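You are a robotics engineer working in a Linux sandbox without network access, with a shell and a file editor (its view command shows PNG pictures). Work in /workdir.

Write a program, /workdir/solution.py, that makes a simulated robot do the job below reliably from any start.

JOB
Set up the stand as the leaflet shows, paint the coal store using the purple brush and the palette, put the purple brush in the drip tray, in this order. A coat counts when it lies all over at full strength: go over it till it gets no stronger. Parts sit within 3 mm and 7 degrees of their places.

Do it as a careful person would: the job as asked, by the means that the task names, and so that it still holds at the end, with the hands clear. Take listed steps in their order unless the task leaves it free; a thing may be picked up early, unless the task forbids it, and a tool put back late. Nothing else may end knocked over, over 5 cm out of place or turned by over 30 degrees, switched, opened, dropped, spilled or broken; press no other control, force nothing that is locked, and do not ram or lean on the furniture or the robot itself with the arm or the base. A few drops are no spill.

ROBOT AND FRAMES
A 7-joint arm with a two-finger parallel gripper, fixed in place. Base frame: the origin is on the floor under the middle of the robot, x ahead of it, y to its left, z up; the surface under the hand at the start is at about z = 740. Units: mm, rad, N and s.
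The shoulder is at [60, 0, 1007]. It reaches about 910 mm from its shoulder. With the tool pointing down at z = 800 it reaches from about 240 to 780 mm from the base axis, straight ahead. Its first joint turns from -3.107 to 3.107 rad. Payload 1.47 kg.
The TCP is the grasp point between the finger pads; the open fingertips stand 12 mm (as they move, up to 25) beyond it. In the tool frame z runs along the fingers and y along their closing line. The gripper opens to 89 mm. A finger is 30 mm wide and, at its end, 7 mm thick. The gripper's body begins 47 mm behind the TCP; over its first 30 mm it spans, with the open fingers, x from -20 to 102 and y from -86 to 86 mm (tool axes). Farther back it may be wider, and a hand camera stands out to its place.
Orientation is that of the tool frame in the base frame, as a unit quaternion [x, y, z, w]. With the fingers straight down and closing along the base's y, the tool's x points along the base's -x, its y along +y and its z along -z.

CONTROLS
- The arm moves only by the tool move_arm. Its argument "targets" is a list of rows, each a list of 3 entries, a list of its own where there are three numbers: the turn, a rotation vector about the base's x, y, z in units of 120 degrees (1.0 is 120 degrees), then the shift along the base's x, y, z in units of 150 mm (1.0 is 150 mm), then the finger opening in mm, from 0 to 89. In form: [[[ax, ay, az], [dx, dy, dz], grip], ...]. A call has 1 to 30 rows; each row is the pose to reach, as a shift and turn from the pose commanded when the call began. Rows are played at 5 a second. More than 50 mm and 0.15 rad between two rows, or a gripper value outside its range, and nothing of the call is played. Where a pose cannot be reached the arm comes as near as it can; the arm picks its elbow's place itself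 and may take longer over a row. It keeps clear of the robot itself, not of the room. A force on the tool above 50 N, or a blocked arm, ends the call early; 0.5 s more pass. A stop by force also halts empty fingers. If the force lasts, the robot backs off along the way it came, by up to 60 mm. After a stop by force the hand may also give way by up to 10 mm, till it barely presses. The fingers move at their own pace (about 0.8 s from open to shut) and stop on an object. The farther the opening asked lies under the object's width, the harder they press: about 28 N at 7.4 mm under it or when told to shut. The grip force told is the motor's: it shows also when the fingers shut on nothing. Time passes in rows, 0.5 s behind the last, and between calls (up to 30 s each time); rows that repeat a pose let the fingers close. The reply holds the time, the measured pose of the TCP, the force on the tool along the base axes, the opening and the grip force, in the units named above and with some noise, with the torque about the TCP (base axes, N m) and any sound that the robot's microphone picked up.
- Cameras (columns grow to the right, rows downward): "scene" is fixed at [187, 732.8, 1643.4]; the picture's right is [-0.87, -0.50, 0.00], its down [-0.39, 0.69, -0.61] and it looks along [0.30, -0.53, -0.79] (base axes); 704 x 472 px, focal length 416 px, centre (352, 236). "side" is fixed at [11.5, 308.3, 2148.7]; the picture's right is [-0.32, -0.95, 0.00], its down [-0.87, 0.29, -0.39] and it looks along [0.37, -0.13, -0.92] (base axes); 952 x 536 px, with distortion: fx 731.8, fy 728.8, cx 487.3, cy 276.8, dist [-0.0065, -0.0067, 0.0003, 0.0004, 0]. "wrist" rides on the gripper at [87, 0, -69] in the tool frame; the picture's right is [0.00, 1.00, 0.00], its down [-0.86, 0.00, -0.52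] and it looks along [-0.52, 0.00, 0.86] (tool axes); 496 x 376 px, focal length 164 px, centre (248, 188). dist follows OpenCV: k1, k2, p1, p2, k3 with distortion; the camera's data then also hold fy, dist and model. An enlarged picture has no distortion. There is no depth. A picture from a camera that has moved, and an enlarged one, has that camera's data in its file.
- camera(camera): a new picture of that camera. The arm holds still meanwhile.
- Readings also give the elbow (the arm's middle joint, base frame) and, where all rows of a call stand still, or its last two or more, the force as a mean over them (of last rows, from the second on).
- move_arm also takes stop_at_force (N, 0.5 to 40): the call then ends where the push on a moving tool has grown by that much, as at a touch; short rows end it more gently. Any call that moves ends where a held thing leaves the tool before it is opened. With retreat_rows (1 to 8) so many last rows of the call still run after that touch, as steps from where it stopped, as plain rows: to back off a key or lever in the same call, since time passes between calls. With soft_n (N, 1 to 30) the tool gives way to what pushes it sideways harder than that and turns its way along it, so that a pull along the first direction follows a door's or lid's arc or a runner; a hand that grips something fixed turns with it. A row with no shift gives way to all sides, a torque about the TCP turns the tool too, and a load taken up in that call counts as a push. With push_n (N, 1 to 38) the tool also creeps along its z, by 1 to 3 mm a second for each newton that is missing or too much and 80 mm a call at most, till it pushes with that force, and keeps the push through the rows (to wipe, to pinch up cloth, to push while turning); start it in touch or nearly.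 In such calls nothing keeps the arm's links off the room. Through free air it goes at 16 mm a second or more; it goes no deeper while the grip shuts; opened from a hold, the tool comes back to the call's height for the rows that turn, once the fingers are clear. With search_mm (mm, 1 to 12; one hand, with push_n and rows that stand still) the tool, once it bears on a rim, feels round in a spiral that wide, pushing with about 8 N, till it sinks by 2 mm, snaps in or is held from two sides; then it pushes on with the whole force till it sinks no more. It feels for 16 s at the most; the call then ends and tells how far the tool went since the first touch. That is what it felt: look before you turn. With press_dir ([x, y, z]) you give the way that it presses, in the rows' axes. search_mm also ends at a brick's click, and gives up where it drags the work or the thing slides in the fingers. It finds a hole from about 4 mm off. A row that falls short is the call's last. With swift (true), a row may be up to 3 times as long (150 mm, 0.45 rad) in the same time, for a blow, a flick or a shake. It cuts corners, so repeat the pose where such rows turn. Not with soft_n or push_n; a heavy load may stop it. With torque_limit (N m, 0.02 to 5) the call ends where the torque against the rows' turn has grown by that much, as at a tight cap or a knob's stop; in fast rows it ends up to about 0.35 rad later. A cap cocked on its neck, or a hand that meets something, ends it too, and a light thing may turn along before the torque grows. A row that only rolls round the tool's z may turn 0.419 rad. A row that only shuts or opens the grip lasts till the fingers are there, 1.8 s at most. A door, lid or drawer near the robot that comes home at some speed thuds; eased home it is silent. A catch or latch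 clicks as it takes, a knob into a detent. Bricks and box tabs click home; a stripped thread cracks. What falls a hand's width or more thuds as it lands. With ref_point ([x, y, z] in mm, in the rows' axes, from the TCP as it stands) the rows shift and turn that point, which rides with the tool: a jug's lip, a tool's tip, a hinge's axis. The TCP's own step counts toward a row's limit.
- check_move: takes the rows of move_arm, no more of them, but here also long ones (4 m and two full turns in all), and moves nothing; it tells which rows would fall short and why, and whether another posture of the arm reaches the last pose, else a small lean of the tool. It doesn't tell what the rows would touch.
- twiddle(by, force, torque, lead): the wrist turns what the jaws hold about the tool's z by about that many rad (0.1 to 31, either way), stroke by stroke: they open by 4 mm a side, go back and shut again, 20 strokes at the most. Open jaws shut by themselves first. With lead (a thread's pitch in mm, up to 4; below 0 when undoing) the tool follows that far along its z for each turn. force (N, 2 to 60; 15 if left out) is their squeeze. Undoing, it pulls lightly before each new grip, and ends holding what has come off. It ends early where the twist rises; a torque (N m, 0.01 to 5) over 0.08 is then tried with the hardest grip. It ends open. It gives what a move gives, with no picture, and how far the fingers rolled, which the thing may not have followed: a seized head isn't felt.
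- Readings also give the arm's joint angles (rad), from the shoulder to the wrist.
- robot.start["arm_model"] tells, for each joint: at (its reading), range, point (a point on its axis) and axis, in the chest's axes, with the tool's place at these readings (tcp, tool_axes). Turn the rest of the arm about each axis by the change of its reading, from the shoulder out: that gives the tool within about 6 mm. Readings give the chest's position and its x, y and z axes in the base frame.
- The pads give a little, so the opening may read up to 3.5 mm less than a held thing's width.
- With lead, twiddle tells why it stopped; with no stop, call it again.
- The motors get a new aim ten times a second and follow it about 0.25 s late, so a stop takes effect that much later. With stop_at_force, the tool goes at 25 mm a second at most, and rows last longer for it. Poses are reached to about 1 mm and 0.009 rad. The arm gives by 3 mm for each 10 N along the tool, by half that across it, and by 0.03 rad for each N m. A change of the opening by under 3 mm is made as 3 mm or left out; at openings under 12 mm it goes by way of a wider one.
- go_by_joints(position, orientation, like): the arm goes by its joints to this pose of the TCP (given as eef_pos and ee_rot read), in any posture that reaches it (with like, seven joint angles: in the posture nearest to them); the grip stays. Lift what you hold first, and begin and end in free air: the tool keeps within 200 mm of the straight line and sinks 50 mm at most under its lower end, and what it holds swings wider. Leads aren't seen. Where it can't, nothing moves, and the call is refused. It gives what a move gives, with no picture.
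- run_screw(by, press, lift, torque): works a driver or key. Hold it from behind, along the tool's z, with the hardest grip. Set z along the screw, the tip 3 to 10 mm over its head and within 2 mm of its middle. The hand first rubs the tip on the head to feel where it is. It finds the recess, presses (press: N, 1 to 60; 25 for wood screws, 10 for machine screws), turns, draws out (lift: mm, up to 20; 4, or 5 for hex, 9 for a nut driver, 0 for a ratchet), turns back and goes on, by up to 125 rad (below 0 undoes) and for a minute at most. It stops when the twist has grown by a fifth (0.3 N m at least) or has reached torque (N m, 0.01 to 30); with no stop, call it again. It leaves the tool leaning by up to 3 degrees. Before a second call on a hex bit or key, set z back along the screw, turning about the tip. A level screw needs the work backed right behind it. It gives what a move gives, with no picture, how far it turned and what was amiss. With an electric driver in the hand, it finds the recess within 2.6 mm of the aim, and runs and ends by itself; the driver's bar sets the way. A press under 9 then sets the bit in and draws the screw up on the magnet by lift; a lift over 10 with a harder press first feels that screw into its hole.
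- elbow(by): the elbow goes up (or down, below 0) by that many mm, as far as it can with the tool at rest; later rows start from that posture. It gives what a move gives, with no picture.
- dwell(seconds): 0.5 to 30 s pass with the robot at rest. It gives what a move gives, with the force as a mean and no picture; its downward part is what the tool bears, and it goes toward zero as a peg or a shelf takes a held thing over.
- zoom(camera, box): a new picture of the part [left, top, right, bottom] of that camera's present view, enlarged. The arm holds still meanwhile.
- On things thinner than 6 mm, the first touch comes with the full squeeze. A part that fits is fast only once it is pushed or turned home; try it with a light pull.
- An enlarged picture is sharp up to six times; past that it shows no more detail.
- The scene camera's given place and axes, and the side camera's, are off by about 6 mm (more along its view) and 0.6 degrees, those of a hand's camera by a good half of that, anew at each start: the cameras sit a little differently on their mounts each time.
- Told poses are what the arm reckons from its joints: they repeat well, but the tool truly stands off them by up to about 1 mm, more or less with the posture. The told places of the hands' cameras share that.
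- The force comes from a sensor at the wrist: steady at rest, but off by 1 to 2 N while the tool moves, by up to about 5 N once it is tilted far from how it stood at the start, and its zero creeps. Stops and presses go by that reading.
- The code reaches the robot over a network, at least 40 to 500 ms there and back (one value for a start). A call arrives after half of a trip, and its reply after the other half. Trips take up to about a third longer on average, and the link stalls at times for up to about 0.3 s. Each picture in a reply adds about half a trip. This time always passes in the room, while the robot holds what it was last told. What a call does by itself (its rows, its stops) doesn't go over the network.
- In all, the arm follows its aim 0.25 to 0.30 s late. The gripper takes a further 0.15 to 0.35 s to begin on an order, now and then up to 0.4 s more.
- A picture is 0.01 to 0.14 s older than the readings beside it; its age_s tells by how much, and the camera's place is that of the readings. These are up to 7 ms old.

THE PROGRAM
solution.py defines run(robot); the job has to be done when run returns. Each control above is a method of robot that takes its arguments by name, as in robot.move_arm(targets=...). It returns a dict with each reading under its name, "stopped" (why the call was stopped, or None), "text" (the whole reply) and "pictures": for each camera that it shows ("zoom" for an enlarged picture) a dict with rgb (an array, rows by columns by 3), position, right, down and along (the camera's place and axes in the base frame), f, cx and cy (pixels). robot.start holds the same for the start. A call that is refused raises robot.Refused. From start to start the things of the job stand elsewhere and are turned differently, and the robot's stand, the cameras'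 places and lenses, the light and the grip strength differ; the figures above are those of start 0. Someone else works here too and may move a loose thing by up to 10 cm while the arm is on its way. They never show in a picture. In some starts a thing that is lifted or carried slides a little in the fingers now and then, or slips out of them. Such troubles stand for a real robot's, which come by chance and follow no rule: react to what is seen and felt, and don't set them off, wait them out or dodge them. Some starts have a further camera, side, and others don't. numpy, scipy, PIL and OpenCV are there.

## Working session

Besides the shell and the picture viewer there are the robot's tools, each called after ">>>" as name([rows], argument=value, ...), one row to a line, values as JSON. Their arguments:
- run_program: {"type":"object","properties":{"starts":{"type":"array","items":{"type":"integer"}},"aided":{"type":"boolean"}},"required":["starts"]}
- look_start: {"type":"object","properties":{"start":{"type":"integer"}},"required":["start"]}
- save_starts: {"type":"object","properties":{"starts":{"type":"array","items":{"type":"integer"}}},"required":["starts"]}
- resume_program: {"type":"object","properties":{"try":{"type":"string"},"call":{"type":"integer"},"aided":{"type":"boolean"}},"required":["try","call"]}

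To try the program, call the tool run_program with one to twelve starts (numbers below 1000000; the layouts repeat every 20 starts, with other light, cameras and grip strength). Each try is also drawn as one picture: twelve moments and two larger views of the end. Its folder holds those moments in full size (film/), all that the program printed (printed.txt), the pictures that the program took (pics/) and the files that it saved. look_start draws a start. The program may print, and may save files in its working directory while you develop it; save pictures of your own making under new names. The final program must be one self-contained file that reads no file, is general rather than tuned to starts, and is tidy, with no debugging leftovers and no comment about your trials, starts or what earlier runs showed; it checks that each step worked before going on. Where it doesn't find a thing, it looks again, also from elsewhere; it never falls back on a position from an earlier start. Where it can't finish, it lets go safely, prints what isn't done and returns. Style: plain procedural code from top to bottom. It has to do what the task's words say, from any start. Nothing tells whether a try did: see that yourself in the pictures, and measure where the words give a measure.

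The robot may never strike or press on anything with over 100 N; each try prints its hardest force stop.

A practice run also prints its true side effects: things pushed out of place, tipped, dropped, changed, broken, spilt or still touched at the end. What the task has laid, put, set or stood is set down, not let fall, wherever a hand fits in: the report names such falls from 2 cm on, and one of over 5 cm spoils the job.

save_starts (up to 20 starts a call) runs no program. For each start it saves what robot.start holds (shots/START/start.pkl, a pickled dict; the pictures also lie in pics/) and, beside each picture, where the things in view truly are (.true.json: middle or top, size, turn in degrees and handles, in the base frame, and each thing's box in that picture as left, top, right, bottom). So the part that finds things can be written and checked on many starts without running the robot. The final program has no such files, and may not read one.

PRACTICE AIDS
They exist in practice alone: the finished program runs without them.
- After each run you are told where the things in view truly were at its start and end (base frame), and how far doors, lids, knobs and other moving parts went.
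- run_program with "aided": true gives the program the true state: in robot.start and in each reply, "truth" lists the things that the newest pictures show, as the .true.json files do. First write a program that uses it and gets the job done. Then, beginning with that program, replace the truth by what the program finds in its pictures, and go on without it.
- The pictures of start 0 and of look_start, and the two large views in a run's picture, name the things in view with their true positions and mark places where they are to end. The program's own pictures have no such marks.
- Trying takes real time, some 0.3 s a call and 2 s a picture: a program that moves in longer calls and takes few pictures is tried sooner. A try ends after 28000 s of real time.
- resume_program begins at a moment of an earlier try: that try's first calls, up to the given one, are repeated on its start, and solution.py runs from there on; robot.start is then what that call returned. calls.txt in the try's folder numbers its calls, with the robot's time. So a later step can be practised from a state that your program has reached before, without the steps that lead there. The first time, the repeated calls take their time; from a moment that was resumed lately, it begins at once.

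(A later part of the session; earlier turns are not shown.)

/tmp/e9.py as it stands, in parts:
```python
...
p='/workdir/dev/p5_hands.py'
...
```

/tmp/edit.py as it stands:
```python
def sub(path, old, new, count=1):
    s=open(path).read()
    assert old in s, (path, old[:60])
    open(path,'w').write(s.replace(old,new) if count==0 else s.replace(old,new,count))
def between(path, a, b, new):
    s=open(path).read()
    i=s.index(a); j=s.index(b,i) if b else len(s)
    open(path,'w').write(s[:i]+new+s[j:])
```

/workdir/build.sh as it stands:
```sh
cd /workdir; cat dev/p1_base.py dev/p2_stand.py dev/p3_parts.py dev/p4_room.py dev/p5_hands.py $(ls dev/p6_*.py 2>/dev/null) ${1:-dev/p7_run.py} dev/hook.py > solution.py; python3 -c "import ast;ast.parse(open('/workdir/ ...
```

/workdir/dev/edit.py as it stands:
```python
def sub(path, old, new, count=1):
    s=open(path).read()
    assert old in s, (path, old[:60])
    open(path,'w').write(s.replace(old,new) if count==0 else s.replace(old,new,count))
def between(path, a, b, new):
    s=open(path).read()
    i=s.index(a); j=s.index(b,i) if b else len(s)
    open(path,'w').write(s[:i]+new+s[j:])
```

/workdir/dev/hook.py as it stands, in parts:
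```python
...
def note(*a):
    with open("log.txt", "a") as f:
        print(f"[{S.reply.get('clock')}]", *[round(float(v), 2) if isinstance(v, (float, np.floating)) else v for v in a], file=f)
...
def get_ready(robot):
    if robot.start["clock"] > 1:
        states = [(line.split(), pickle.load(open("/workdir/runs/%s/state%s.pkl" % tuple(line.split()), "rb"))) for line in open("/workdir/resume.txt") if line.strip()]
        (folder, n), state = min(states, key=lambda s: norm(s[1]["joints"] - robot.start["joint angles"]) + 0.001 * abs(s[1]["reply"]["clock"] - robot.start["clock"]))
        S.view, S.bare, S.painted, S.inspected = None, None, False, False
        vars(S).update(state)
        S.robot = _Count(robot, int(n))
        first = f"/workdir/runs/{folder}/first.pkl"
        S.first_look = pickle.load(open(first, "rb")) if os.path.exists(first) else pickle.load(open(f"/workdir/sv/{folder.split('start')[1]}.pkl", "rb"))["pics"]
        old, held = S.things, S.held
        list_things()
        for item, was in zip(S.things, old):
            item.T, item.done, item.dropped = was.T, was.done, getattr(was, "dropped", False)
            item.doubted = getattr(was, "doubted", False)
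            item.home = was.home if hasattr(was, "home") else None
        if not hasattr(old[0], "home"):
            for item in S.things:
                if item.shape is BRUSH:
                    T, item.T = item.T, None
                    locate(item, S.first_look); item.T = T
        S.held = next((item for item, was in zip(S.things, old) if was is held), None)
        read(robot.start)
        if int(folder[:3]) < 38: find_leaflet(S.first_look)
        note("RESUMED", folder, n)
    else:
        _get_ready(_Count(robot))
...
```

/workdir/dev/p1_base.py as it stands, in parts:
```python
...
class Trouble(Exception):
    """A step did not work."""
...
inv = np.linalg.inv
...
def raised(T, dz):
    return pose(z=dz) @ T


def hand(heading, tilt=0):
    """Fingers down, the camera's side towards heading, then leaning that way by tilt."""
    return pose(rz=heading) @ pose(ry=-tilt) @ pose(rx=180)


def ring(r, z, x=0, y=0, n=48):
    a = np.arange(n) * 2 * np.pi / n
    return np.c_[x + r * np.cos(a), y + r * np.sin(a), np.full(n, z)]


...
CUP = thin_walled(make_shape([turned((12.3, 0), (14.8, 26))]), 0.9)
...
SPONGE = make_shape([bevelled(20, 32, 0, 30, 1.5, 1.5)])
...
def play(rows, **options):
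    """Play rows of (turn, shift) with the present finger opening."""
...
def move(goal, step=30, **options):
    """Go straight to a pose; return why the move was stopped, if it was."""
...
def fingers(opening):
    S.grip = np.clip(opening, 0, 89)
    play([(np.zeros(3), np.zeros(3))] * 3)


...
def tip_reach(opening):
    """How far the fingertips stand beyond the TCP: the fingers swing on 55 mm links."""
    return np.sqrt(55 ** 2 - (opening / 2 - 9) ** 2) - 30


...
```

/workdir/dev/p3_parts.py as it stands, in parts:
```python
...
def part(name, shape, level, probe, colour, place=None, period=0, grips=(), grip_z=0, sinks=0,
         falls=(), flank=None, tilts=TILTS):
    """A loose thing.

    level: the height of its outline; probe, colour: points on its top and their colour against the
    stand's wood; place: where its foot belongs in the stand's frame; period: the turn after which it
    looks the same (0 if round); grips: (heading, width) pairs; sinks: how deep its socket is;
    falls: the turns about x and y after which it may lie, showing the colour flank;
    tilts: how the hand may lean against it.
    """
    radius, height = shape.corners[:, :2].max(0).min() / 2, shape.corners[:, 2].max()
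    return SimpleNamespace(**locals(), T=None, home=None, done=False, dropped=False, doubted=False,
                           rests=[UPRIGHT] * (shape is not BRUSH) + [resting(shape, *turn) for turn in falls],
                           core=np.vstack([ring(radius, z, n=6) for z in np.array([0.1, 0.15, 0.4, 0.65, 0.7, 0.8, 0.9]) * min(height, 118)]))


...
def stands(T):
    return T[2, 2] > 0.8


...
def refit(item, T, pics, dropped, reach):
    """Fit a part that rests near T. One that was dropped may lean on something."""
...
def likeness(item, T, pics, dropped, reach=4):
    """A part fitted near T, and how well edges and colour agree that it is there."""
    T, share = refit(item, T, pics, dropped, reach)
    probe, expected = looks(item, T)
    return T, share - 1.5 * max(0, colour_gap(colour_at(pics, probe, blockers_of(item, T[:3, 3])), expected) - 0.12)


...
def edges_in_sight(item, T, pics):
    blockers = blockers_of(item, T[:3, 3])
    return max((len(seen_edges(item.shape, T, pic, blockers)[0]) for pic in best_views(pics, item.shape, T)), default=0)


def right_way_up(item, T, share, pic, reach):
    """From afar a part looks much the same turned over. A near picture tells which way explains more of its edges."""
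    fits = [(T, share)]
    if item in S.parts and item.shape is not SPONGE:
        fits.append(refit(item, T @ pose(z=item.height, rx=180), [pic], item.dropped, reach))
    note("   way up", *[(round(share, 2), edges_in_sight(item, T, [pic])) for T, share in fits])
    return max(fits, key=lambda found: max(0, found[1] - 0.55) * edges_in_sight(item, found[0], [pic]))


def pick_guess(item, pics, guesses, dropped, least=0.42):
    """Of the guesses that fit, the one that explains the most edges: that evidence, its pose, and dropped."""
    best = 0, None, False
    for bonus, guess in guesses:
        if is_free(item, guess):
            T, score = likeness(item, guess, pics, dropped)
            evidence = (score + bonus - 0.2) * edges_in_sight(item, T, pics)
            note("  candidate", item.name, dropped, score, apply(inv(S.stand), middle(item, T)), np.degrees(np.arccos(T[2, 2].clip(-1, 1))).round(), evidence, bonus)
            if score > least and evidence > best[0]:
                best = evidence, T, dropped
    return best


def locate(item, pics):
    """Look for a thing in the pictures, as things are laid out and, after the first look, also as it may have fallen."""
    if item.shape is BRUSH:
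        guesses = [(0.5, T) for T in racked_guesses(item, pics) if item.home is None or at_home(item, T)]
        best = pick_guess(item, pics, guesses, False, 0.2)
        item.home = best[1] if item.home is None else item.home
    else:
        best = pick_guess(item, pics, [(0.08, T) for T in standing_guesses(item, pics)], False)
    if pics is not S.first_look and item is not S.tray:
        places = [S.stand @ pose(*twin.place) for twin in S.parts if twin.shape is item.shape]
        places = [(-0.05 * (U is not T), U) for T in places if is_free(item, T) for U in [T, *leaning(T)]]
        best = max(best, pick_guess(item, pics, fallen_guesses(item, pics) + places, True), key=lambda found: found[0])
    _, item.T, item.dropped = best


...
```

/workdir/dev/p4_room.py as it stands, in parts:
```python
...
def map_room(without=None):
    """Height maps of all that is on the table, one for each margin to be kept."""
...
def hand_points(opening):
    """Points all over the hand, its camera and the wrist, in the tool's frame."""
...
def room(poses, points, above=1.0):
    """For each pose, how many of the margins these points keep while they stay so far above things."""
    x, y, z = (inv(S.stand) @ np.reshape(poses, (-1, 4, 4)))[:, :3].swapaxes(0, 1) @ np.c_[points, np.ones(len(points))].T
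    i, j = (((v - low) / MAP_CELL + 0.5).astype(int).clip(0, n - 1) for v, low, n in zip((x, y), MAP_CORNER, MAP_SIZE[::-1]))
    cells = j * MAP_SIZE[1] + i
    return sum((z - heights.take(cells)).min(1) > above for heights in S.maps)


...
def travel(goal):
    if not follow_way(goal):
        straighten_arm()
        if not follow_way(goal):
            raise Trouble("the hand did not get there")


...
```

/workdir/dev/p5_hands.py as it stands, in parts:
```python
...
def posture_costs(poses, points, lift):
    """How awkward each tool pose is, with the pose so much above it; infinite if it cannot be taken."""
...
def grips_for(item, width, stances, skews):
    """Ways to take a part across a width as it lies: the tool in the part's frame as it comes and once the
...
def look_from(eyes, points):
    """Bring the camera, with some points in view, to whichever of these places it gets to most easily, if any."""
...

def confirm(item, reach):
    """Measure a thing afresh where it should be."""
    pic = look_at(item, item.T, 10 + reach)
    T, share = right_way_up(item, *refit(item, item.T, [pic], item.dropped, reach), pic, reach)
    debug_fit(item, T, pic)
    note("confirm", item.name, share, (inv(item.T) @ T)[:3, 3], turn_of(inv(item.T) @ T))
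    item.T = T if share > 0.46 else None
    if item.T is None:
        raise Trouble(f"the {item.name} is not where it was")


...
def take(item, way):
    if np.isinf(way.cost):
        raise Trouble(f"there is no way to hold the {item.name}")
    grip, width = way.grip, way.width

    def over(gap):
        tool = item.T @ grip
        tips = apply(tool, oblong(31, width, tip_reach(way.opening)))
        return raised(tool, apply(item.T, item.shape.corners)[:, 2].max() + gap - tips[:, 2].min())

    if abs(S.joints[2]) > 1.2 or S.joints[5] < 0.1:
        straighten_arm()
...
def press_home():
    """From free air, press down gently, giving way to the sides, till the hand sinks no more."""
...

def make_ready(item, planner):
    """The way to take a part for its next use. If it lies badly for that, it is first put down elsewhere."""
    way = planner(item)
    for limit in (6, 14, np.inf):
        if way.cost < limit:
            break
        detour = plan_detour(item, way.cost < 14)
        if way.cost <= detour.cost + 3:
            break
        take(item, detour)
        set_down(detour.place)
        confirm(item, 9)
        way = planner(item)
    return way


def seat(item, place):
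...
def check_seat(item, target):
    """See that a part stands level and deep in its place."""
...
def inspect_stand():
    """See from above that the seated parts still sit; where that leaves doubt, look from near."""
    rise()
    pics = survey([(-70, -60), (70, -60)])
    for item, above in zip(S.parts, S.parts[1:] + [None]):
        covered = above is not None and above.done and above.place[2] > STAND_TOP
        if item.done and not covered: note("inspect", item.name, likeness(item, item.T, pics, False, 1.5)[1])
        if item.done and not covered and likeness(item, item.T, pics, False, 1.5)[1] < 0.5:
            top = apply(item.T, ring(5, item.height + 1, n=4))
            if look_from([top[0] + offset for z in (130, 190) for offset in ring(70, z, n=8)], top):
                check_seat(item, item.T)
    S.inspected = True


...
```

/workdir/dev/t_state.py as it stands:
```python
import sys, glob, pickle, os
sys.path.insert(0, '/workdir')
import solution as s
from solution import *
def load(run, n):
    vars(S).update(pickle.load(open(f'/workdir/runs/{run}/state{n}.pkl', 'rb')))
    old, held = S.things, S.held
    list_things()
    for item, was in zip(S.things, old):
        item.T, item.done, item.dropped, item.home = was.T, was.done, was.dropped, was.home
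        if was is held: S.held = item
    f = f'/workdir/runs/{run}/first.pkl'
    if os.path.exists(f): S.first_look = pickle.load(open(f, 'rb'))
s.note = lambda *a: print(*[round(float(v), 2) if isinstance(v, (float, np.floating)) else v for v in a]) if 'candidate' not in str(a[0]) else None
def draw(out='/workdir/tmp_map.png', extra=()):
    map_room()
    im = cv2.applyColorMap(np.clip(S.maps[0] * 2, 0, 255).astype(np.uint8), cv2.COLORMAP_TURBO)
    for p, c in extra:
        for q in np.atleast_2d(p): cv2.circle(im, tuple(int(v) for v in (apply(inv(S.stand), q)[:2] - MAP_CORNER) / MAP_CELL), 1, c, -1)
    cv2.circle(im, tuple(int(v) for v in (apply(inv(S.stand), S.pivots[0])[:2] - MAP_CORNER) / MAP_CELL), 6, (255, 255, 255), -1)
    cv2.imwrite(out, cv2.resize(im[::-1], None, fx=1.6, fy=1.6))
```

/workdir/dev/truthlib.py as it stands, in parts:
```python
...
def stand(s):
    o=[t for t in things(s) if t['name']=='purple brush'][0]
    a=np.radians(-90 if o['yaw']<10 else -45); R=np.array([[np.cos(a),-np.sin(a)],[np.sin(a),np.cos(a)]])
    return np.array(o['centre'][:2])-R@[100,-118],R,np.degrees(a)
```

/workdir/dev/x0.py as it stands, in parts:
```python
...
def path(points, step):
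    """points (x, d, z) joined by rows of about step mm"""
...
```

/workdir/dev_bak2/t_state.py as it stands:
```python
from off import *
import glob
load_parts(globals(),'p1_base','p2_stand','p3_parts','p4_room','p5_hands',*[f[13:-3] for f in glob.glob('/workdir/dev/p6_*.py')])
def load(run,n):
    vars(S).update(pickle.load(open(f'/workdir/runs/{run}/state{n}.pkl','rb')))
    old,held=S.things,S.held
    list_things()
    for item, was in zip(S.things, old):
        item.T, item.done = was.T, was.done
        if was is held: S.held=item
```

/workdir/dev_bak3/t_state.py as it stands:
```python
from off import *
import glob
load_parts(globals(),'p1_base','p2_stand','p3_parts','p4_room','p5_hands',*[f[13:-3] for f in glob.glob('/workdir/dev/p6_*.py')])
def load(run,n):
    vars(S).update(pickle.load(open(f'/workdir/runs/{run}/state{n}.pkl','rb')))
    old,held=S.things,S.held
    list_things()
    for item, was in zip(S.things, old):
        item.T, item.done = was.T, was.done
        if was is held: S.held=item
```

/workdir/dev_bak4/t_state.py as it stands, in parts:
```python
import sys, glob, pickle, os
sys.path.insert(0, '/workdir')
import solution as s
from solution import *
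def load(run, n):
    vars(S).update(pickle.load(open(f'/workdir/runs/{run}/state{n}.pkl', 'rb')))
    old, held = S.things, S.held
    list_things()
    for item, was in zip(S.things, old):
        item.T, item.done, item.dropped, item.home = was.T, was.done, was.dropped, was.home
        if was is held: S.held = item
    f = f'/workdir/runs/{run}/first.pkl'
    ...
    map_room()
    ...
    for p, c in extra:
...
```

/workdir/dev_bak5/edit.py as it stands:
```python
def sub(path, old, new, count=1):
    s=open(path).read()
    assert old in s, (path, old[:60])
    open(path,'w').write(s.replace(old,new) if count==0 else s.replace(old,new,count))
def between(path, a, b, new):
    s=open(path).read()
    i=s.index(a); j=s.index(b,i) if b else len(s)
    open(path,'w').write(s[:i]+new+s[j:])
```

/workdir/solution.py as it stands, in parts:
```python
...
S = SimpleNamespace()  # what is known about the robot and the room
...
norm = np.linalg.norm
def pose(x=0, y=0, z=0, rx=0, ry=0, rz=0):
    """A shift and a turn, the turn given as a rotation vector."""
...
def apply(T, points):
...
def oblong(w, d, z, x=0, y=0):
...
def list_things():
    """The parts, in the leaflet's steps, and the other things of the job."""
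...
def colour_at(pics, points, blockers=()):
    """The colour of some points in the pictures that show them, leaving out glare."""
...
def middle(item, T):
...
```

```bash
cd /workdir && sed -i 's/if item in S.parts and item.shape is not SPONGE:/if item.place and item.shape is not SPONGE:/' dev/p3_parts.py && sh build.sh && (timeout 560 python3 dev/t_flip2.py 0 > /tmp/fl1.txt &  timeout 560 python3 dev/t_flip2.py 1 > /tmp/fl2.txt; wait); cat /tmp/fl1.txt /tmp/fl2.txt | sed 's/np.float64//g'
```

```text
near 045_start39/fit046_beaker.jpg [0] 0 ((0.8, 154), (0.76, 150))
near 045_start38/fit079_red_brush.jpg [90] 90 ((0.69, 190), (0.65, 184))
near 045_start37/fit071_red_brush.jpg [90] 90 ((0.76, 212), (0.72, 220))
near 045_start36/fit042_beaker.jpg [0] 0 ((0.92, 153), (0.84, 154))
near 045_start35/fit070_red_brush.jpg [90] 90 ((0.84, 154), (0.75, 170))
FLIP 045_start33/fit043_beaker.jpg [0] 0 ((0.78, 153), (0.78, 153))
FLIP 045_start31/fit059_palette.jpg [0] 180 ((0.55, 152), (0.81, 124))
FLIP 045_start31/fit057_palette.jpg [0] 171 ((0.61, 152), (0.83, 124))
FLIP 045_start31/fit055_palette.jpg [0] 171 ((0.62, 152), (0.8, 124))
FLIP 045_start30/fit206_palette.jpg [180] 0 ((0.64, 133), (0.92, 160))
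FLIP 045_start30/fit200_palette.jpg [180] 0 ((0.65, 133), (0.91, 160))
FLIP 045_start30/fit194_palette.jpg [180] 0 ((0.66, 132), (0.91, 160))
FLIP 045_start30/fit180_palette.jpg [180] 1 ((0.65, 132), (0.9, 160))
FLIP 045_start30/fit166_palette.jpg [180] 1 ((0.66, 132), (0.9, 160))
FLIP 045_start30/fit152_palette.jpg [180] 0 ((0.66, 132), (0.92, 160))
FLIP 045_start30/fit138_palette.jpg [180] 0 ((0.66, 133), (0.91, 160))
FLIP 045_start30/fit124_palette.jpg [180] 0 ((0.67, 133), (0.92, 160))
FLIP 045_start30/fit110_palette.jpg [180] 0 ((0.67, 132), (0.91, 160))
FLIP 045_start30/fit096_palette.jpg [180] 0 ((0.67, 132), (0.93, 160))
FLIP 045_start30/fit082_palette.jpg [180] 0 ((0.58, 132), (0.83, 160))
FLIP 045_start30/fit062_palette.jpg [180] 0 ((0.67, 132), (0.87, 160))
FLIP 045_start30/fit058_palette.jpg [180] 0 ((0.75, 157), (0.95, 185))
FLIP 045_start30/fit054_palette.jpg [90] 90 ((0.68, 171), (0.93, 164))
near 045_start30/fit050_palette.jpg [0] 168 ((0.8, 208), (0.82, 180))
near 044_start26/fit068_red_brush.jpg [90] 90 ((0.84, 146), (0.73, 172))
near 044_start26/fit048_beaker.jpg [0] 0 ((0.85, 154), (0.79, 148))
near 041_start27/fit031_thimble_cup.jpg [0] 0 ((0.73, 92), (0.6, 93))
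near 041_start26/fit060_thimble_cup.jpg [85] 85 ((0.88, 67), (0.74, 66))
near 041_start25/fit035_thimble_cup.jpg [0] 0 ((0.74, 94), (0.65, 104))
near 041_start24/fit062_red_brush.jpg [90] 90 ((0.71, 156), (0.67, 183))
FLIP 041_start21/fit042_beaker.jpg [0] 0 ((0.75, 154), (0.79, 148))
near 039_start15/fit049_thimble_cup.jpg [0] 0 ((0.68, 92), (0.57, 104))
near 037_start13/fit044_beaker.jpg [0] 0 ((0.77, 152), (0.75, 152))
near 037_start12/fit042_beaker.jpg [0] 0 ((0.88, 154), (0.83, 148))
near 036_start6/fit007_red_brush.jpg [90] 90 ((0.87, 156), (0.78, 174))
685
near 045_start39/fit045_beaker.jpg [0] 0 ((0.83, 154), (0.79, 154))
near 045_start38/fit080_red_brush.jpg [90] 90 ((0.7, 148), (0.62, 166))
near 045_start38/fit046_palette.jpg [0] 0 ((0.92, 157), (0.8, 185))
near 045_start36/fit071_palette.jpg [0] 0 ((0.89, 132), (0.77, 158))
near 045_start36/fit045_beaker.jpg [0] 0 ((0.9, 127), (0.81, 126))
FLIP 045_start31/fit058_palette.jpg [0] 180 ((0.5, 152), (0.9, 124))
FLIP 045_start31/fit056_palette.jpg [0] 171 ((0.65, 152), (0.83, 180))
FLIP 045_start31/fit054_palette.jpg [0] 171 ((0.7, 208), (0.77, 180))
FLIP 045_start30/fit209_palette.jpg [180] 0 ((0.65, 133), (0.91, 160))
FLIP 045_start30/fit203_palette.jpg [180] 0 ((0.66, 133), (0.91, 160))
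FLIP 045_start30/fit197_palette.jpg [180] 0 ((0.67, 133), (0.91, 160))
FLIP 045_start30/fit059_palette.jpg [180] 0 ((0.73, 157), (0.75, 164))
FLIP 045_start30/fit057_palette.jpg [180] 0 ((0.63, 171), (0.68, 164))
FLIP 045_start30/fit055_palette.jpg [90] 90 ((0.65, 171), (0.94, 164))
FLIP 045_start30/fit053_palette.jpg [90] 90 ((0.55, 181), (0.93, 153))
FLIP 045_start30/fit051_palette.jpg [0] 177 ((0.71, 180), (0.9, 151))
near 041_start26/fit091_red_brush.jpg [90] 90 ((0.86, 148), (0.76, 172))
near 041_start26/fit063_thimble_cup.jpg [85] 85 ((0.91, 66), (0.75, 64))
near 041_start25/fit078_red_brush.jpg [90] 90 ((0.79, 212), (0.75, 220))
near 041_start25/fit052_handle.jpg [0] 0 ((0.77, 235), (0.79, 174))
near 039_start18/fit046_beaker.jpg [0] 0 ((0.9, 154), (0.84, 147))
near 039_start15/fit046_thimble_cup.jpg [0] 0 ((0.78, 94), (0.74, 102))
near 039_start13/fit043_beaker.jpg [0] 0 ((0.83, 152), (0.8, 152))
near 037_start8/fit047_handle.jpg [0] 0 ((0.71, 236), (0.77, 174))
near 037_start7/fit068_coal_store.jpg [0] 0 ((0.68, 211), (0.67, 153))
near 037_start11/fit071_red_brush.jpg [90] 90 ((0.75, 156), (0.68, 172))
687
```

```bash
cd /workdir && cat > dev/t_pal.py <<'E'
import sys, glob, pickle, os, re
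sys.path.insert(0, '/workdir')
import solution as s
from solution import *
s.note=lambda *a: None
list_things(); item=S.palette
up=[];dn=[]
for f in sorted(glob.glob('/workdir/runs/04*/fit*palette.jpg')+glob.glob('/workdir/runs/03[4-9]*/fit*palette.jpg')):
    d = pickle.load(open(f[:f.rindex('/') + 7] + '.pkl', 'rb'))
    if d['held']: continue
    T,pic=d['T'],d['pic']
    tr = [t.get('tilt') for t in d['truth'] if 'palette' in t['name'] and 'centre' in t and norm(np.array(t['centre']) - middle(item, T)) < 12]
    if not tr or abs(T[2,2])<.9: continue
    if T[2,2]<0: T=T@pose(z=16,rx=180)
    c=colour_at([pic],apply(T,item.probe)); r=colour_at([pic],apply(T,np.vstack([oblong(32,42,16),oblong(2,42,16),oblong(34,20,16)])))
    (up if tr[0]<20 else dn).append(np.r_[c-r])
for a in (up,dn): print(len(a)); print(np.quantile(a,[0,.02,.1,.5,.9,1],axis=0).round(2))
E
python3 dev/t_pal.py
```

```text
151
[[-0.58  0.4  -0.55]
 [-0.45  0.44 -0.53]
 [-0.32  0.5  -0.51]
 [-0.14  0.59 -0.31]
 [ 0.1   0.7  -0.16]
 [ 0.38  0.85  0.  ]]
18
[[-0.25 -0.12 -0.06]
 [-0.2  -0.08 -0.05]
 [-0.1   0.01 -0.03]
 [-0.06  0.03  0.01]
 [-0.    0.04  0.03]
 [ 0.13  0.09  0.04]]
```

```bash
cd /workdir && python3 - <<'E'
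import sys; sys.path.insert(0,'dev')
from edit import *
between('dev/p3_parts.py','def right_way_up(','def pick_guess(','''def right_way_up(item, T, share, pic, reach):
    """From afar a part that was lost looks much the same turned over. A near picture tells which way
    explains more of its edges, or whether the palette's paint is on top."""
    if not item.lost or item.shape is SPONGE:
        return T, share
    fits = (T, share), refit(item, T @ pose(z=item.height, rx=180), [pic], True, reach)
    if item is S.palette and abs(T[2, 2]) > 0.8:
        upright, over = fits if stands(T) else fits[::-1]
        centre, corners = (colour_at([pic], apply(upright[0], points)) for points in (item.probe, oblong(32, 42, 16)))
        note("   paint on top", centre[1] - corners[1])
        return upright if centre[1] - corners[1] > 0.25 else over
    same, over = (max(0, share - 0.55) * edges_in_sight(item, T, [pic]) for T, share in fits)
    note("   way up", same, over)
    return fits[int(over > same + 8)]


''')
sub('dev/p3_parts.py','done=False, dropped=False, doubted=False,','done=False, lost=False, dropped=False, doubted=False,')
sub('dev/p3_parts.py','''    if pics is not S.first_look and item is not S.tray:
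        places''','''    item.lost = pics is not S.first_look and item is not S.tray
    if item.lost:
        places''')
sub('dev/p5_hands.py','''def confirm(item, reach):''','''def look_closely(item):
    """Bring the camera near a thing, if it can get there."""
    top = apply(item.T, item.shape.corners)[:, 2].max()
    points = ring(5, top + 1, *middle(item, item.T)[:2], n=4)
    return look_from([points[0] + offset for z in (130, 190) for offset in ring(70, z, n=8)], points)


def confirm(item, reach):''')
between('dev/p5_hands.py','''        if item.done and not covered and likeness''','''    S.inspected = True''','''        if item.done and not covered and likeness(item, item.T, pics, False, 1.5)[1] < 0.5 and look_closely(item):
            check_seat(item, item.T)
''')
sub('dev/p5_hands.py','''def make_ready(item, planner):
    """The way to take a part for its next use. If it lies badly for that, it is first put down elsewhere."""
    way = planner(item)
''','''def drag_clear(item):
    """Where the fingers cannot get round a part, press their tips on it and draw it towards more room."""
    fingers(0)
    map_room(item)
    body, centre = apply(item.T, item.shape.edges[::3, :3]), middle(item, item.T)
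    top = body[body[:, 2] > body[:, 2].max() - 2].mean(0)
    shifts = np.vstack([ring(r, 0, n=24) for r in (25, 40, 55)])
    ways = np.array([[pose(*shift * k) for k in (0.25, 0.5, 0.75, 1)] for shift in shifts])
    free = room(raised(ways, 3), body, 0).reshape(-1, 4)
    space = sum(room(ways[:, -1], ring(item.radius * 2 + r, centre[2], *centre[:2], n=16)[k:k + 1], 0) for r in (10, 25) for k in range(16))
    hands = np.array([pose(*top) @ hand(heading, tilt) @ pose(z=-tip_reach(0)) for tilt in (0, 20) for heading in range(0, 360, 30)])
    for k in np.argsort(-space)[free[np.argsort(-space)].min(1) > 0]:
        costs = posture_costs(np.vstack([raised(way @ hands, -2) for way in [np.eye(4), *ways[k]]]), hand_points(0), 50).reshape(5, -1).max(0)
        if np.isfinite(costs.min()):
            break
    else:
        raise Trouble(f"there is no way to hold the {item.name}")
    tool = hands[costs.argmin()]
    note("drag", item.name, (inv(S.stand) @ ways[k, -1] @ S.stand)[:3, 3], costs.min(), free[k])
    map_room()
    travel(raised(tool, 25))
    move(raised(tool, 3), 10, stop_at_force=2)
    press_home()
    play([(np.zeros(3), shift) for shift in np.linspace(0, shifts[k], 20)], stop_at_force=8)
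    item.T = None
    raise Trouble(f"the {item.name} had to be drawn clear")


def make_ready(item, planner):
    """The way to take a part for its next use. If it lies badly for that, it is first put down elsewhere."""
    if item.dropped and look_closely(item):
        confirm(item, 6)
    way = planner(item)
''')
sub('dev/p5_hands.py','''        confirm(item, 9)
        way = planner(item)
    return way''','''        confirm(item, 9)
        way = planner(item)
    if np.isinf(way.cost):
        drag_clear(item)
    return way''')
sub('dev/p5_hands.py','''    if np.isinf(way.cost):
        raise Trouble(f"there is no way to hold the {item.name}")
    grip, width''','''    grip, width''')
sub('dev/hook.py','''            item.doubted = getattr(was, "doubted", False)
''','''            item.doubted = getattr(was, "doubted", False); item.lost = getattr(was, "lost", item.dropped)
''')
sub('dev/t_state.py','''was.dropped, was.home
''','''was.dropped, was.home; item.lost = getattr(was, 'lost', was.dropped)
''')
E
sh build.sh; grep -E "CHECKPOINT|TROUBLE" runs/041_start27/log.txt | tail -12; cat > /tmp/t.py <<'E'
import sys; sys.path.insert(0,'/workdir/dev')
from t_state import *
load('041_start27',300); S.reply={}
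cup=[p for p in S.parts if p.shape is CUP and not p.done][0]
draw(extra=[(apply(cup.T,cup.shape.corners),(255,255,255))])
for n in ('fingers','travel','move','press_home','play'): setattr(s,n,lambda *a,**k: None)
import time; t=time.time()
try: drag_clear(cup)
except Trouble as e: print(e)
print(time.time()-t, apply(inv(S.stand),middle(cup,cup.T)), (inv(S.stand)@cup.T)[:3,2])
E
python3 /tmp/t.py
```

```text
[558.1] CHECKPOINT 300 1
[558.1] TROUBLE there is no way to hold the thimble cup
[594.7] CHECKPOINT 305 2
[594.7] TROUBLE there is no way to hold the thimble cup
[631.2] CHECKPOINT 310 3
[638.0] TROUBLE there is no way to hold the thimble cup
[675.2] CHECKPOINT 328 4
[675.2] TROUBLE there is no way to hold the thimble cup
[711.7] CHECKPOINT 333 5
[711.7] TROUBLE there is no way to hold the thimble cup
[748.2] CHECKPOINT 338 6
[748.2] TROUBLE there is no way to hold the thimble cup
there is no way to hold the thimble cup
0.15269088745117188 [-99.54 -97.73  13.56] [-0.08 -0.99  0.09]
```

View /workdir/tmp_map.png

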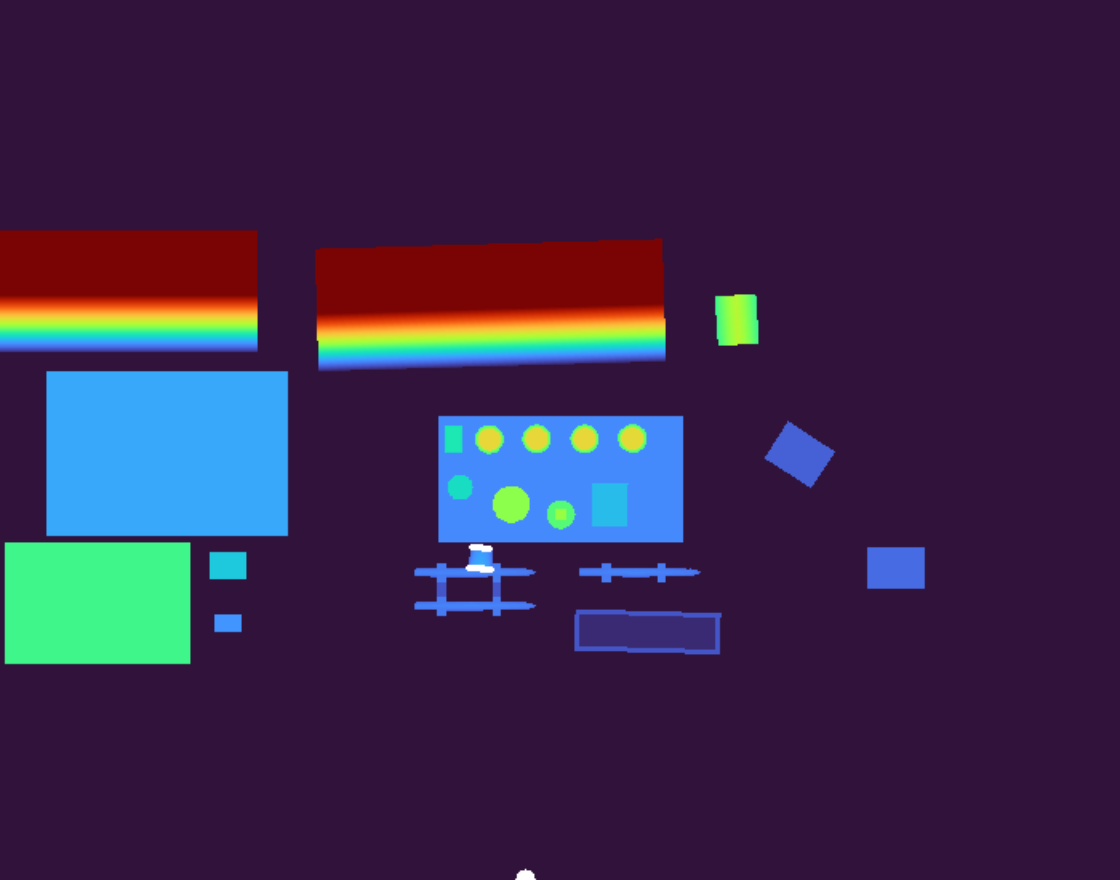

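```bash
cd /workdir && python3 - <<'E'
import sys; sys.path.insert(0,'dev')
from edit import *
between('dev/p5_hands.py','def drag_clear(item):','def make_ready(','''def drag_clear(item):
    """Where the fingers cannot get round a part, press their tips on it and draw it towards more room."""
    fingers(0)
    map_room(item)
    body, centre = apply(item.T, item.shape.edges[:, :3]), middle(item, item.T)
    top = pose(*body[body[:, 2] > body[:, 2].max() - 2].mean(0))
    tools = np.array([top @ hand(heading, tilt) @ pose(z=-tip_reach(0)) for tilt in (0, 20) for heading in range(0, 360, 30)])
    shifts = np.vstack([ring(r, 0, n=24) for r in (15, 25, 35, 50)])
    around = np.vstack([ring(item.radius * 2 + r, 0, n=16) for r in (6, 12, 18)]) + centre - [0, 0, 4]
    for shift in sorted(shifts, key=lambda shift: -room([pose(*point + shift) for point in around], np.zeros((1, 3))).sum()):
        way = np.array([pose(*step) for step in np.linspace(0, shift, 6)])
        if room(way, 0.8 * body + 0.2 * centre, 0).min() > 0:
            costs = posture_costs((way[:, None] @ tools).reshape(-1, 4, 4), hand_points(0), 50).reshape(6, -1).max(0)
            if np.isfinite(costs.min()):
                break
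    else:
        raise Trouble(f"there is no way to hold the {item.name}")
    note("drag", item.name, shift @ S.stand[:3, :3], costs.min())
    map_room()
    travel(raised(tools[costs.argmin()], 25))
    if not move(raised(S.tool, -22), 10, stop_at_force=2):
        press_home()
    move(pose(*shift) @ S.tool, 3, stop_at_force=8)
    item.T = None
    raise Trouble(f"the {item.name} had to be drawn clear")


''')
E
sh build.sh; sed -i 's/^for n in/S.tool=np.eye(4)\nfor n in/' /tmp/t.py; python3 /tmp/t.py; echo "041_start27 300" > resume.txt
```

```text
drag thimble cup [-15.    -0.01   0.  ] 0.13
the thimble cup had to be drawn clearTraceback (most recent call last):
  File "/tmp/t.py", line 11, in <module>
    print(time.time()-t, apply(inv(S.stand),middle(cup,cup.T)), (inv(S.stand)@cup.T)[:3,2])
                                            ~~~~~~^^^^^^^^^^^
  File "/workdir/solution.py", line 726, in middle
    return apply(T, [0, 0, item.height / 2])
  File "/workdir/solution.py", line 40, in apply
    if T.ndim > 2 else np.asarray(points, float) @ T[:3, :3].T + T[:3, 3]
       ^^^^^^
AttributeError: 'NoneType' object has no attribute 'ndim'
```

>>> resume_program(try="041_start27", call=300, aided=true)

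```text
start 27: the program ran to its end; ended at 1074 s after 292 calls; force stops 0; side effects: none; picture: runs/046_start27/film.png
truly, at the start (base frame, mm): stubby brown paint pot middle [117.0, 367.0, 775.0], turned 33.0 degrees; stubby red paint pot middle [181.0, 390.0, 775.0], turned 132.0 degrees; stubby cream paint pot middle [263.0, 531.0, 775.0], turned 179.0 degrees; stubby grey paint pot middle [320.0, 489.0, 775.0], turned 29.0 degrees; thimble cup middle [532.0, 78.0, 753.0], turned -102.0 degrees; thimble cup middle [487.0, 21.0, 753.0], turned -27.0 degrees; brush washing beaker middle [106.0, 487.0, 764.0], turned 39.0 degrees; dabbing sponge middle [56.0, 454.0, 755.0], turned 172.0 degrees; wooden painting handle middle [552.0, 142.0, 768.0], turned 98.0 degrees; model cradle middle [676.0, 134.0, 747.0], turned 12.0 degrees; coal store middle [740.0, 309.0, 774.0], turned -41.0 degrees; palette middle [622.0, 53.0, 749.0], turned -63.0 degrees; red round brush middle [255.0, 286.0, 756.0], turned 46.0 degrees; red round brush middle [284.0, 315.0, 756.0], turned 46.0 degrees; purple brush middle [430.0, 170.0, 756.0], turned 46.0 degrees; drip tray top [385.0, 112.0, 744.0], turned -47.0 degrees
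truly, at the end (base frame, mm): stubby brown paint pot middle [415.0, 422.0, 783.0], turned 33.0 degrees; stubby red paint pot middle [457.0, 380.0, 783.0], turned 132.0 degrees; stubby cream paint pot middle [500.0, 337.0, 783.0], turned 177.0 degrees; stubby grey paint pot middle [542.0, 295.0, 783.0], turned 29.0 degrees; thimble cup middle [347.0, 405.0, 767.0], turned -101.0 degrees; thimble cup middle [296.0, 329.0, 754.0], turned -24.0 degrees; brush washing beaker middle [377.0, 345.0, 776.0], turned 9.0 degrees; dabbing sponge middle [383.0, 453.0, 769.0], turned 135.0 degrees; wooden painting handle middle [413.0, 292.0, 773.0], turned 136.0 degrees; model cradle middle [676.0, 134.0, 747.0], turned 12.0 degrees; coal store middle [740.0, 309.0, 774.0], turned -41.0 degrees; palette middle [464.0, 256.0, 765.0], turned -45.0 degrees; red round brush middle [255.0, 286.0, 756.0], turned 46.0 degrees; red round brush middle [284.0, 315.0, 756.0], turned 46.0 degrees; purple brush middle [430.0, 170.0, 756.0], turned 46.0 degrees; drip tray top [385.0, 112.0, 744.0], turned -47.0 degrees
Stopped, as there is no way to hold the thimble cup. Not done: put the thimble cup in place, put the cradle in place, put the coal store in place, put the red brush in place, put the red brush in place, paint the gable, lay the purple brush in the tray.
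```

```bash
cd /workdir && grep -v -E "candidate|lag|fit picture|neighbour" runs/046_start27/log.txt | cut -c1-200 | head -60; ls runs/046_start27/*.jpg | head; python3 mont.py tmp_m.png 3 520 $(ls runs/046_start27/fit*cup.jpg | head -6)
```

```text
[558.1] RESUMED 041_start27 300
[558.1] CHECKPOINT 300 0
[562.0] travel 8 rows, height 335.2 joints [ 0.72 -0.08  0.08  2.6   0.01  0.63  0.02] planned [ 0.81 -0.08 -0.    2.6  -0.    0.63  0.02]
[562.0]    way up 30.77 5.91
[562.0] confirm thimble cup 0.9 [-1.26  0.48  0.22] [ 0.99 -0.96 -0.08]
[572.2] drag thimble cup [-15.    -0.01   0.  ] 0.09
[574.2] travel 4 rows, height 85.1 joints [ 0.78  0.02  0.15  2.5  -0.01  0.61 -0.12] planned [ 0.93  0.02 -0.    2.5  -0.    0.62 -0.12]
[578.5]   pressed 4.2 [-0.3, -0.8, 4.7] [-0.09, -0.44, 2.55] None
[581.1]   pressed 0.1 [0.7, -0.3, 3.9] [0.42, -0.24, 3.24] None
[581.1]       AT thimble cup [-108.4   -97.51   14.96] tilt 88 hand [-115.25 -105.65   53.46]
[583.0] TROUBLE the thimble cup had to be drawn clear
[591.6] CHECKPOINT 313 1
[652.0] travel 14 rows, height 336.3 joints [ 0.56 -0.02  0.37  2.53  0.03  0.63  0.65] planned [ 0.94 -0.02 -0.    2.53 -0.    0.64  0.68]
[652.0]    way up 20.7 5.11
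[652.0] confirm thimble cup 0.8 [-0.11 -1.27  0.58] [-0.94 -0.09  0.08]
[662.6] drag thimble cup [15.    0.01  0.  ] 0.13
[665.1] travel 7 rows, height 84.8 joints [ 0.57  0.03  0.39  2.49 -0.02  0.62 -0.07] planned [ 0.96  0.03 -0.    2.49 -0.    0.62 -0.09]
[669.4]   pressed 1.8 [0.3, 0.0, 2.6] [0.12, -0.28, 2.42] None
[672.0]   pressed 0.1 [0.4, 0.2, 2.7] [0.35, 0.03, 2.77] None
[674.1] TROUBLE the thimble cup had to be drawn clear
[682.0] CHECKPOINT 365 2
[741.6] travel 14 rows, height 335.7 joints [ 0.61 -0.02  0.33  2.54  0.01  0.62  0.67] planned [ 0.94 -0.03 -0.    2.53 -0.    0.63  0.68]
[741.6]    way up 28.7 2.76
[741.6] confirm thimble cup 0.88 [-0.12 -1.9   0.67] [-1.5  -0.06  0.13]
[753.0] drag thimble cup [15.    0.01  0.  ] 0.14
[755.6] travel 7 rows, height 83.7 joints [ 0.61  0.03  0.35  2.49 -0.01  0.62 -0.08] planned [ 0.96  0.03 -0.    2.5  -0.    0.62 -0.09]
[759.9]   pressed 2.5 [-0.4, -0.7, 4.8] [-0.14, -0.38, 2.65] None
[762.6]   pressed -0.1 [0.1, 0.4, 2.7] [0.17, 0.23, 3.01] None
[764.6] TROUBLE the thimble cup had to be drawn clear
[772.7] CHECKPOINT 417 3
[833.8] inspect brown pot 0.62
[833.8] inspect red pot 0.64
[833.8] inspect cream pot 0.77
[833.8] inspect grey pot 0.75
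[833.8] inspect sponge 0.65
[833.8] inspect thimble cup 0.84
[833.8] inspect palette 0.54
[833.8] inspect beaker 0.98
[833.8] inspect handle 0.69
[844.7] travel 8 rows, height 335.6 joints [ 0.67 -0.08  0.16  2.6   0.03  0.63  0.02] planned [ 0.83 -0.09 -0.    2.6  -0.    0.63  0.04]
[844.7]    way up 30.7 3.72
[844.7] confirm thimble cup 0.91 [-0.96  0.17 -0.26] [ 1.25 -1.04 -0.1 ]
[854.1] drag thimble cup [-15.    -0.01   0.  ] 0.1
[856.0] travel 4 rows, height 84.4 joints [ 0.72  0.02  0.23  2.5  -0.02  0.62 -0.08] planned [ 0.95  0.02 -0.    2.5  -0.    0.62 -0.1 ]
[860.4]   pressed 3.6 [-0.3, -0.5, 2.7] [-0.2, -0.42, 2.19] None
[863.0]   pressed 0.0 [0.0, -0.4, 2.7] [-0.12, -0.4, 2.7] None
[863.0]       AT thimble cup [-115.47  -98.93   15.96] tilt 89 hand [-122.67 -107.99   53.56]
[864.8] TROUBLE the thimble cup had to be drawn clear
[873.2] CHECKPOINT 481 4
[932.6] travel 14 rows, height 336.1 joints [ 0.52 -0.03  0.43  2.53  0.02  0.64  0.68] planned [ 0.95 -0.03 -0.    2.53 -0.    0.64  0.69]
[932.6]    way up 29.7 1.95
[932.6] confirm thimble cup 0.9 [-0.1  -0.74  0.46] [-0.82 -0.08  0.07]
[943.1] drag thimble cup [15.    0.01  0.  ] 0.14
[945.5] travel 7 rows, height 84.9 joints [ 0.52  0.03  0.44  2.5  -0.02  0.62 -0.07] planned [ 0.96  0.03 -0.    2.5  -0.    0.62 -0.08]
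[950.0]   pressed 2.7 [-0.8, -0.4, 4.4] [-0.41, -0.24, 2.54] None
[952.6]   pressed -0.2 [0.1, 0.5, 2.4] [-0.07, 0.22, 2.92] None
[954.6] TROUBLE the thimble cup had to be drawn clear
[963.4] CHECKPOINT 533 5
[1023.9] travel 14 rows, height 335.9 joints [ 0.56 -0.03  0.38  2.54  0.02  0.63  0.66] planned [ 0.94 -0.03 -0.    2.54 -0.    0.63  0.68]
[1023.9]    way up 27.62 3.64
runs/046_start27/fit001_thimble_cup.jpg
runs/046_start27/fit002_thimble_cup.jpg
runs/046_start27/fit003_thimble_cup.jpg
runs/046_start27/fit004_thimble_cup.jpg
runs/046_start27/fit005_thimble_cup.jpg
runs/046_start27/fit006_thimble_cup.jpg
runs/046_start27/fit007_thimble_cup.jpg
runs/046_start27/fit008_thimble_cup.jpg
```

View /workdir/tmp_m.png

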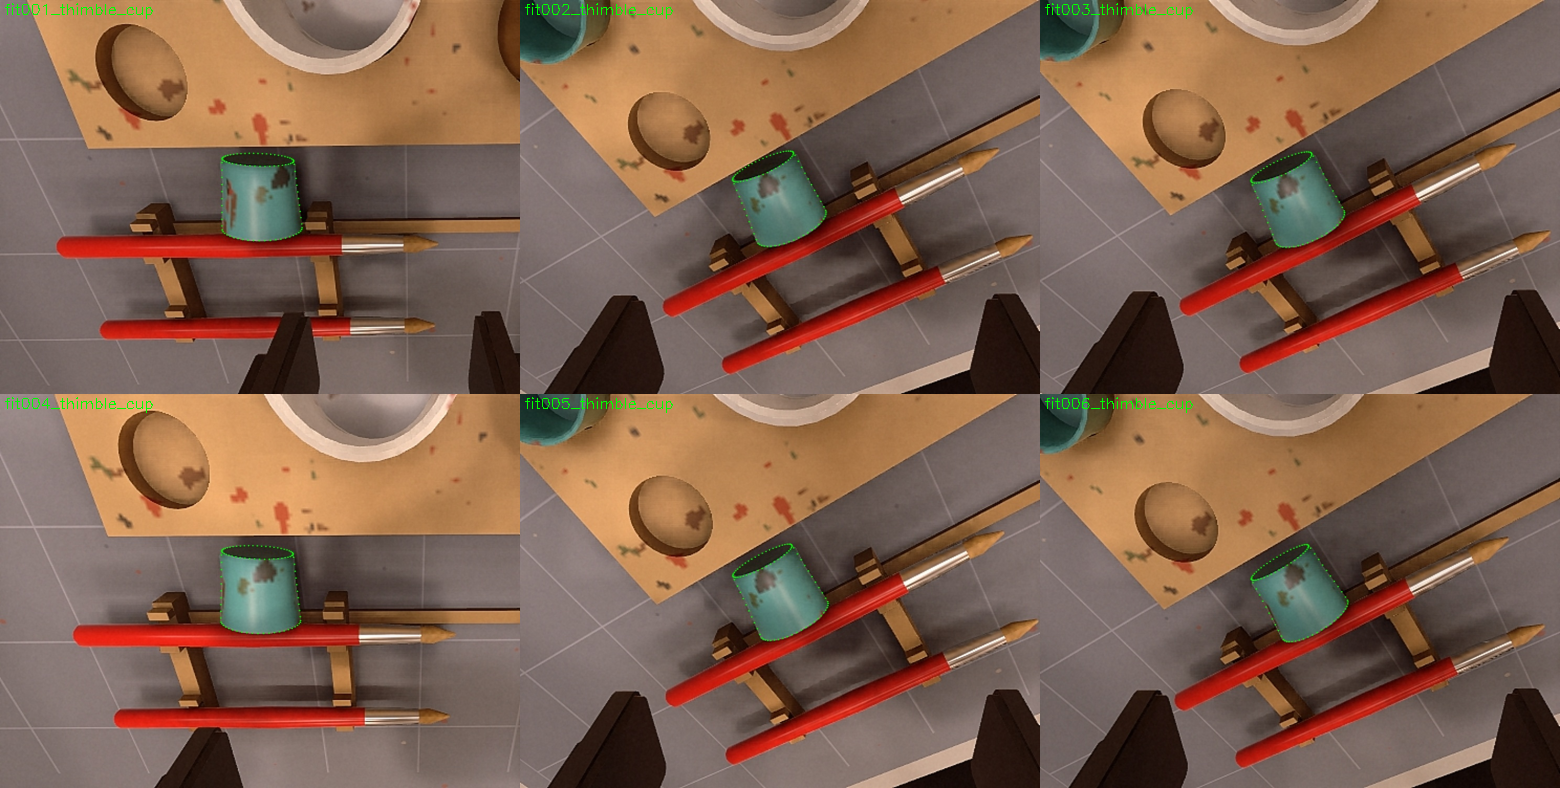

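```bash
cd /workdir && cp runs/041_start27/first.pkl runs/046_start27/ 2>/dev/null; cat > /tmp/t.py <<'E'
import sys; sys.path.insert(0,'/workdir/dev')
from t_state import *
load('046_start27',365); S.reply={}
cup=[p for p in S.parts if p.shape is CUP and not p.done][0]
cup.T=pickle.load(open('/workdir/runs/046_start27/fit003.pkl','rb'))['T']
print(apply(inv(S.stand),middle(cup,cup.T)), (inv(S.stand)@cup.T)[:3,2], cup.radius)
map_room(cup)
j=slice((-130+500)//2,(-72+500)//2); i=slice((-150+700)//2,(-70+700)//2)
np.set_printoptions(linewidth=250)
print(S.maps[0][j,i][::-1].round().astype(int))
stances=list(np.random.default_rng(0).uniform(-1, 1, (5000, 3)) * [140, 35, 35])
for width in (29,26):
    ways=list(grips_for(cup,width,stances,(0,)))
    G=np.array([w[0] for w in ways]); print(width,len(G))
    r=room(cup.T@G,np.vstack([hand_points(width+5),hand_points(width)])[::3]); print(np.bincount(r))
    tips=hand_points(width+5); tips=tips[tips[:,2]>0]
    r2=room(cup.T@G,tips); print('tips only',np.bincount(r2))
    for k in np.flatnonzero(r2)[:10]: print(G[k][:3,3], np.degrees(np.arctan2(G[k][2, 0], -G[k][2, 2])).round(), r[k])
E
python3 /tmp/t.py
```

```text
[-110.97  -98.41   13.73] [-0.14 -0.99  0.09] 7.4
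[[22 22 22 ... 22 22 22]
 [22 22 22 ... 22 22 22]
 [22 22 22 ... 22 22 22]
 ...
 [19 19 19 ... 19  0  0]
 [19 19 19 ... 19  0  0]
 [12 12 12 ... 12  0  0]]
29 2692
[2683    8    1]
tips only [2678   11    3]
[-29.86  -0.     8.72] 134.0 0
[-27.08   0.     7.73] 130.0 0
[-25.49  -0.    17.65] 35.0 0
[-28.51   0.     9.83] 133.0 0
[-29.02   0.    10.65] 128.0 1
[-29.22   0.     9.5 ] 121.0 2
[-29.63   0.    21.53] 51.0 1
[-27.3    0.     8.43] -139.0 0
[-29.03  -0.    15.1 ] -55.0 1
[-29.08  -0.    13.56] -50.0 1
26 4216
[4216]
tips only [4216]
```

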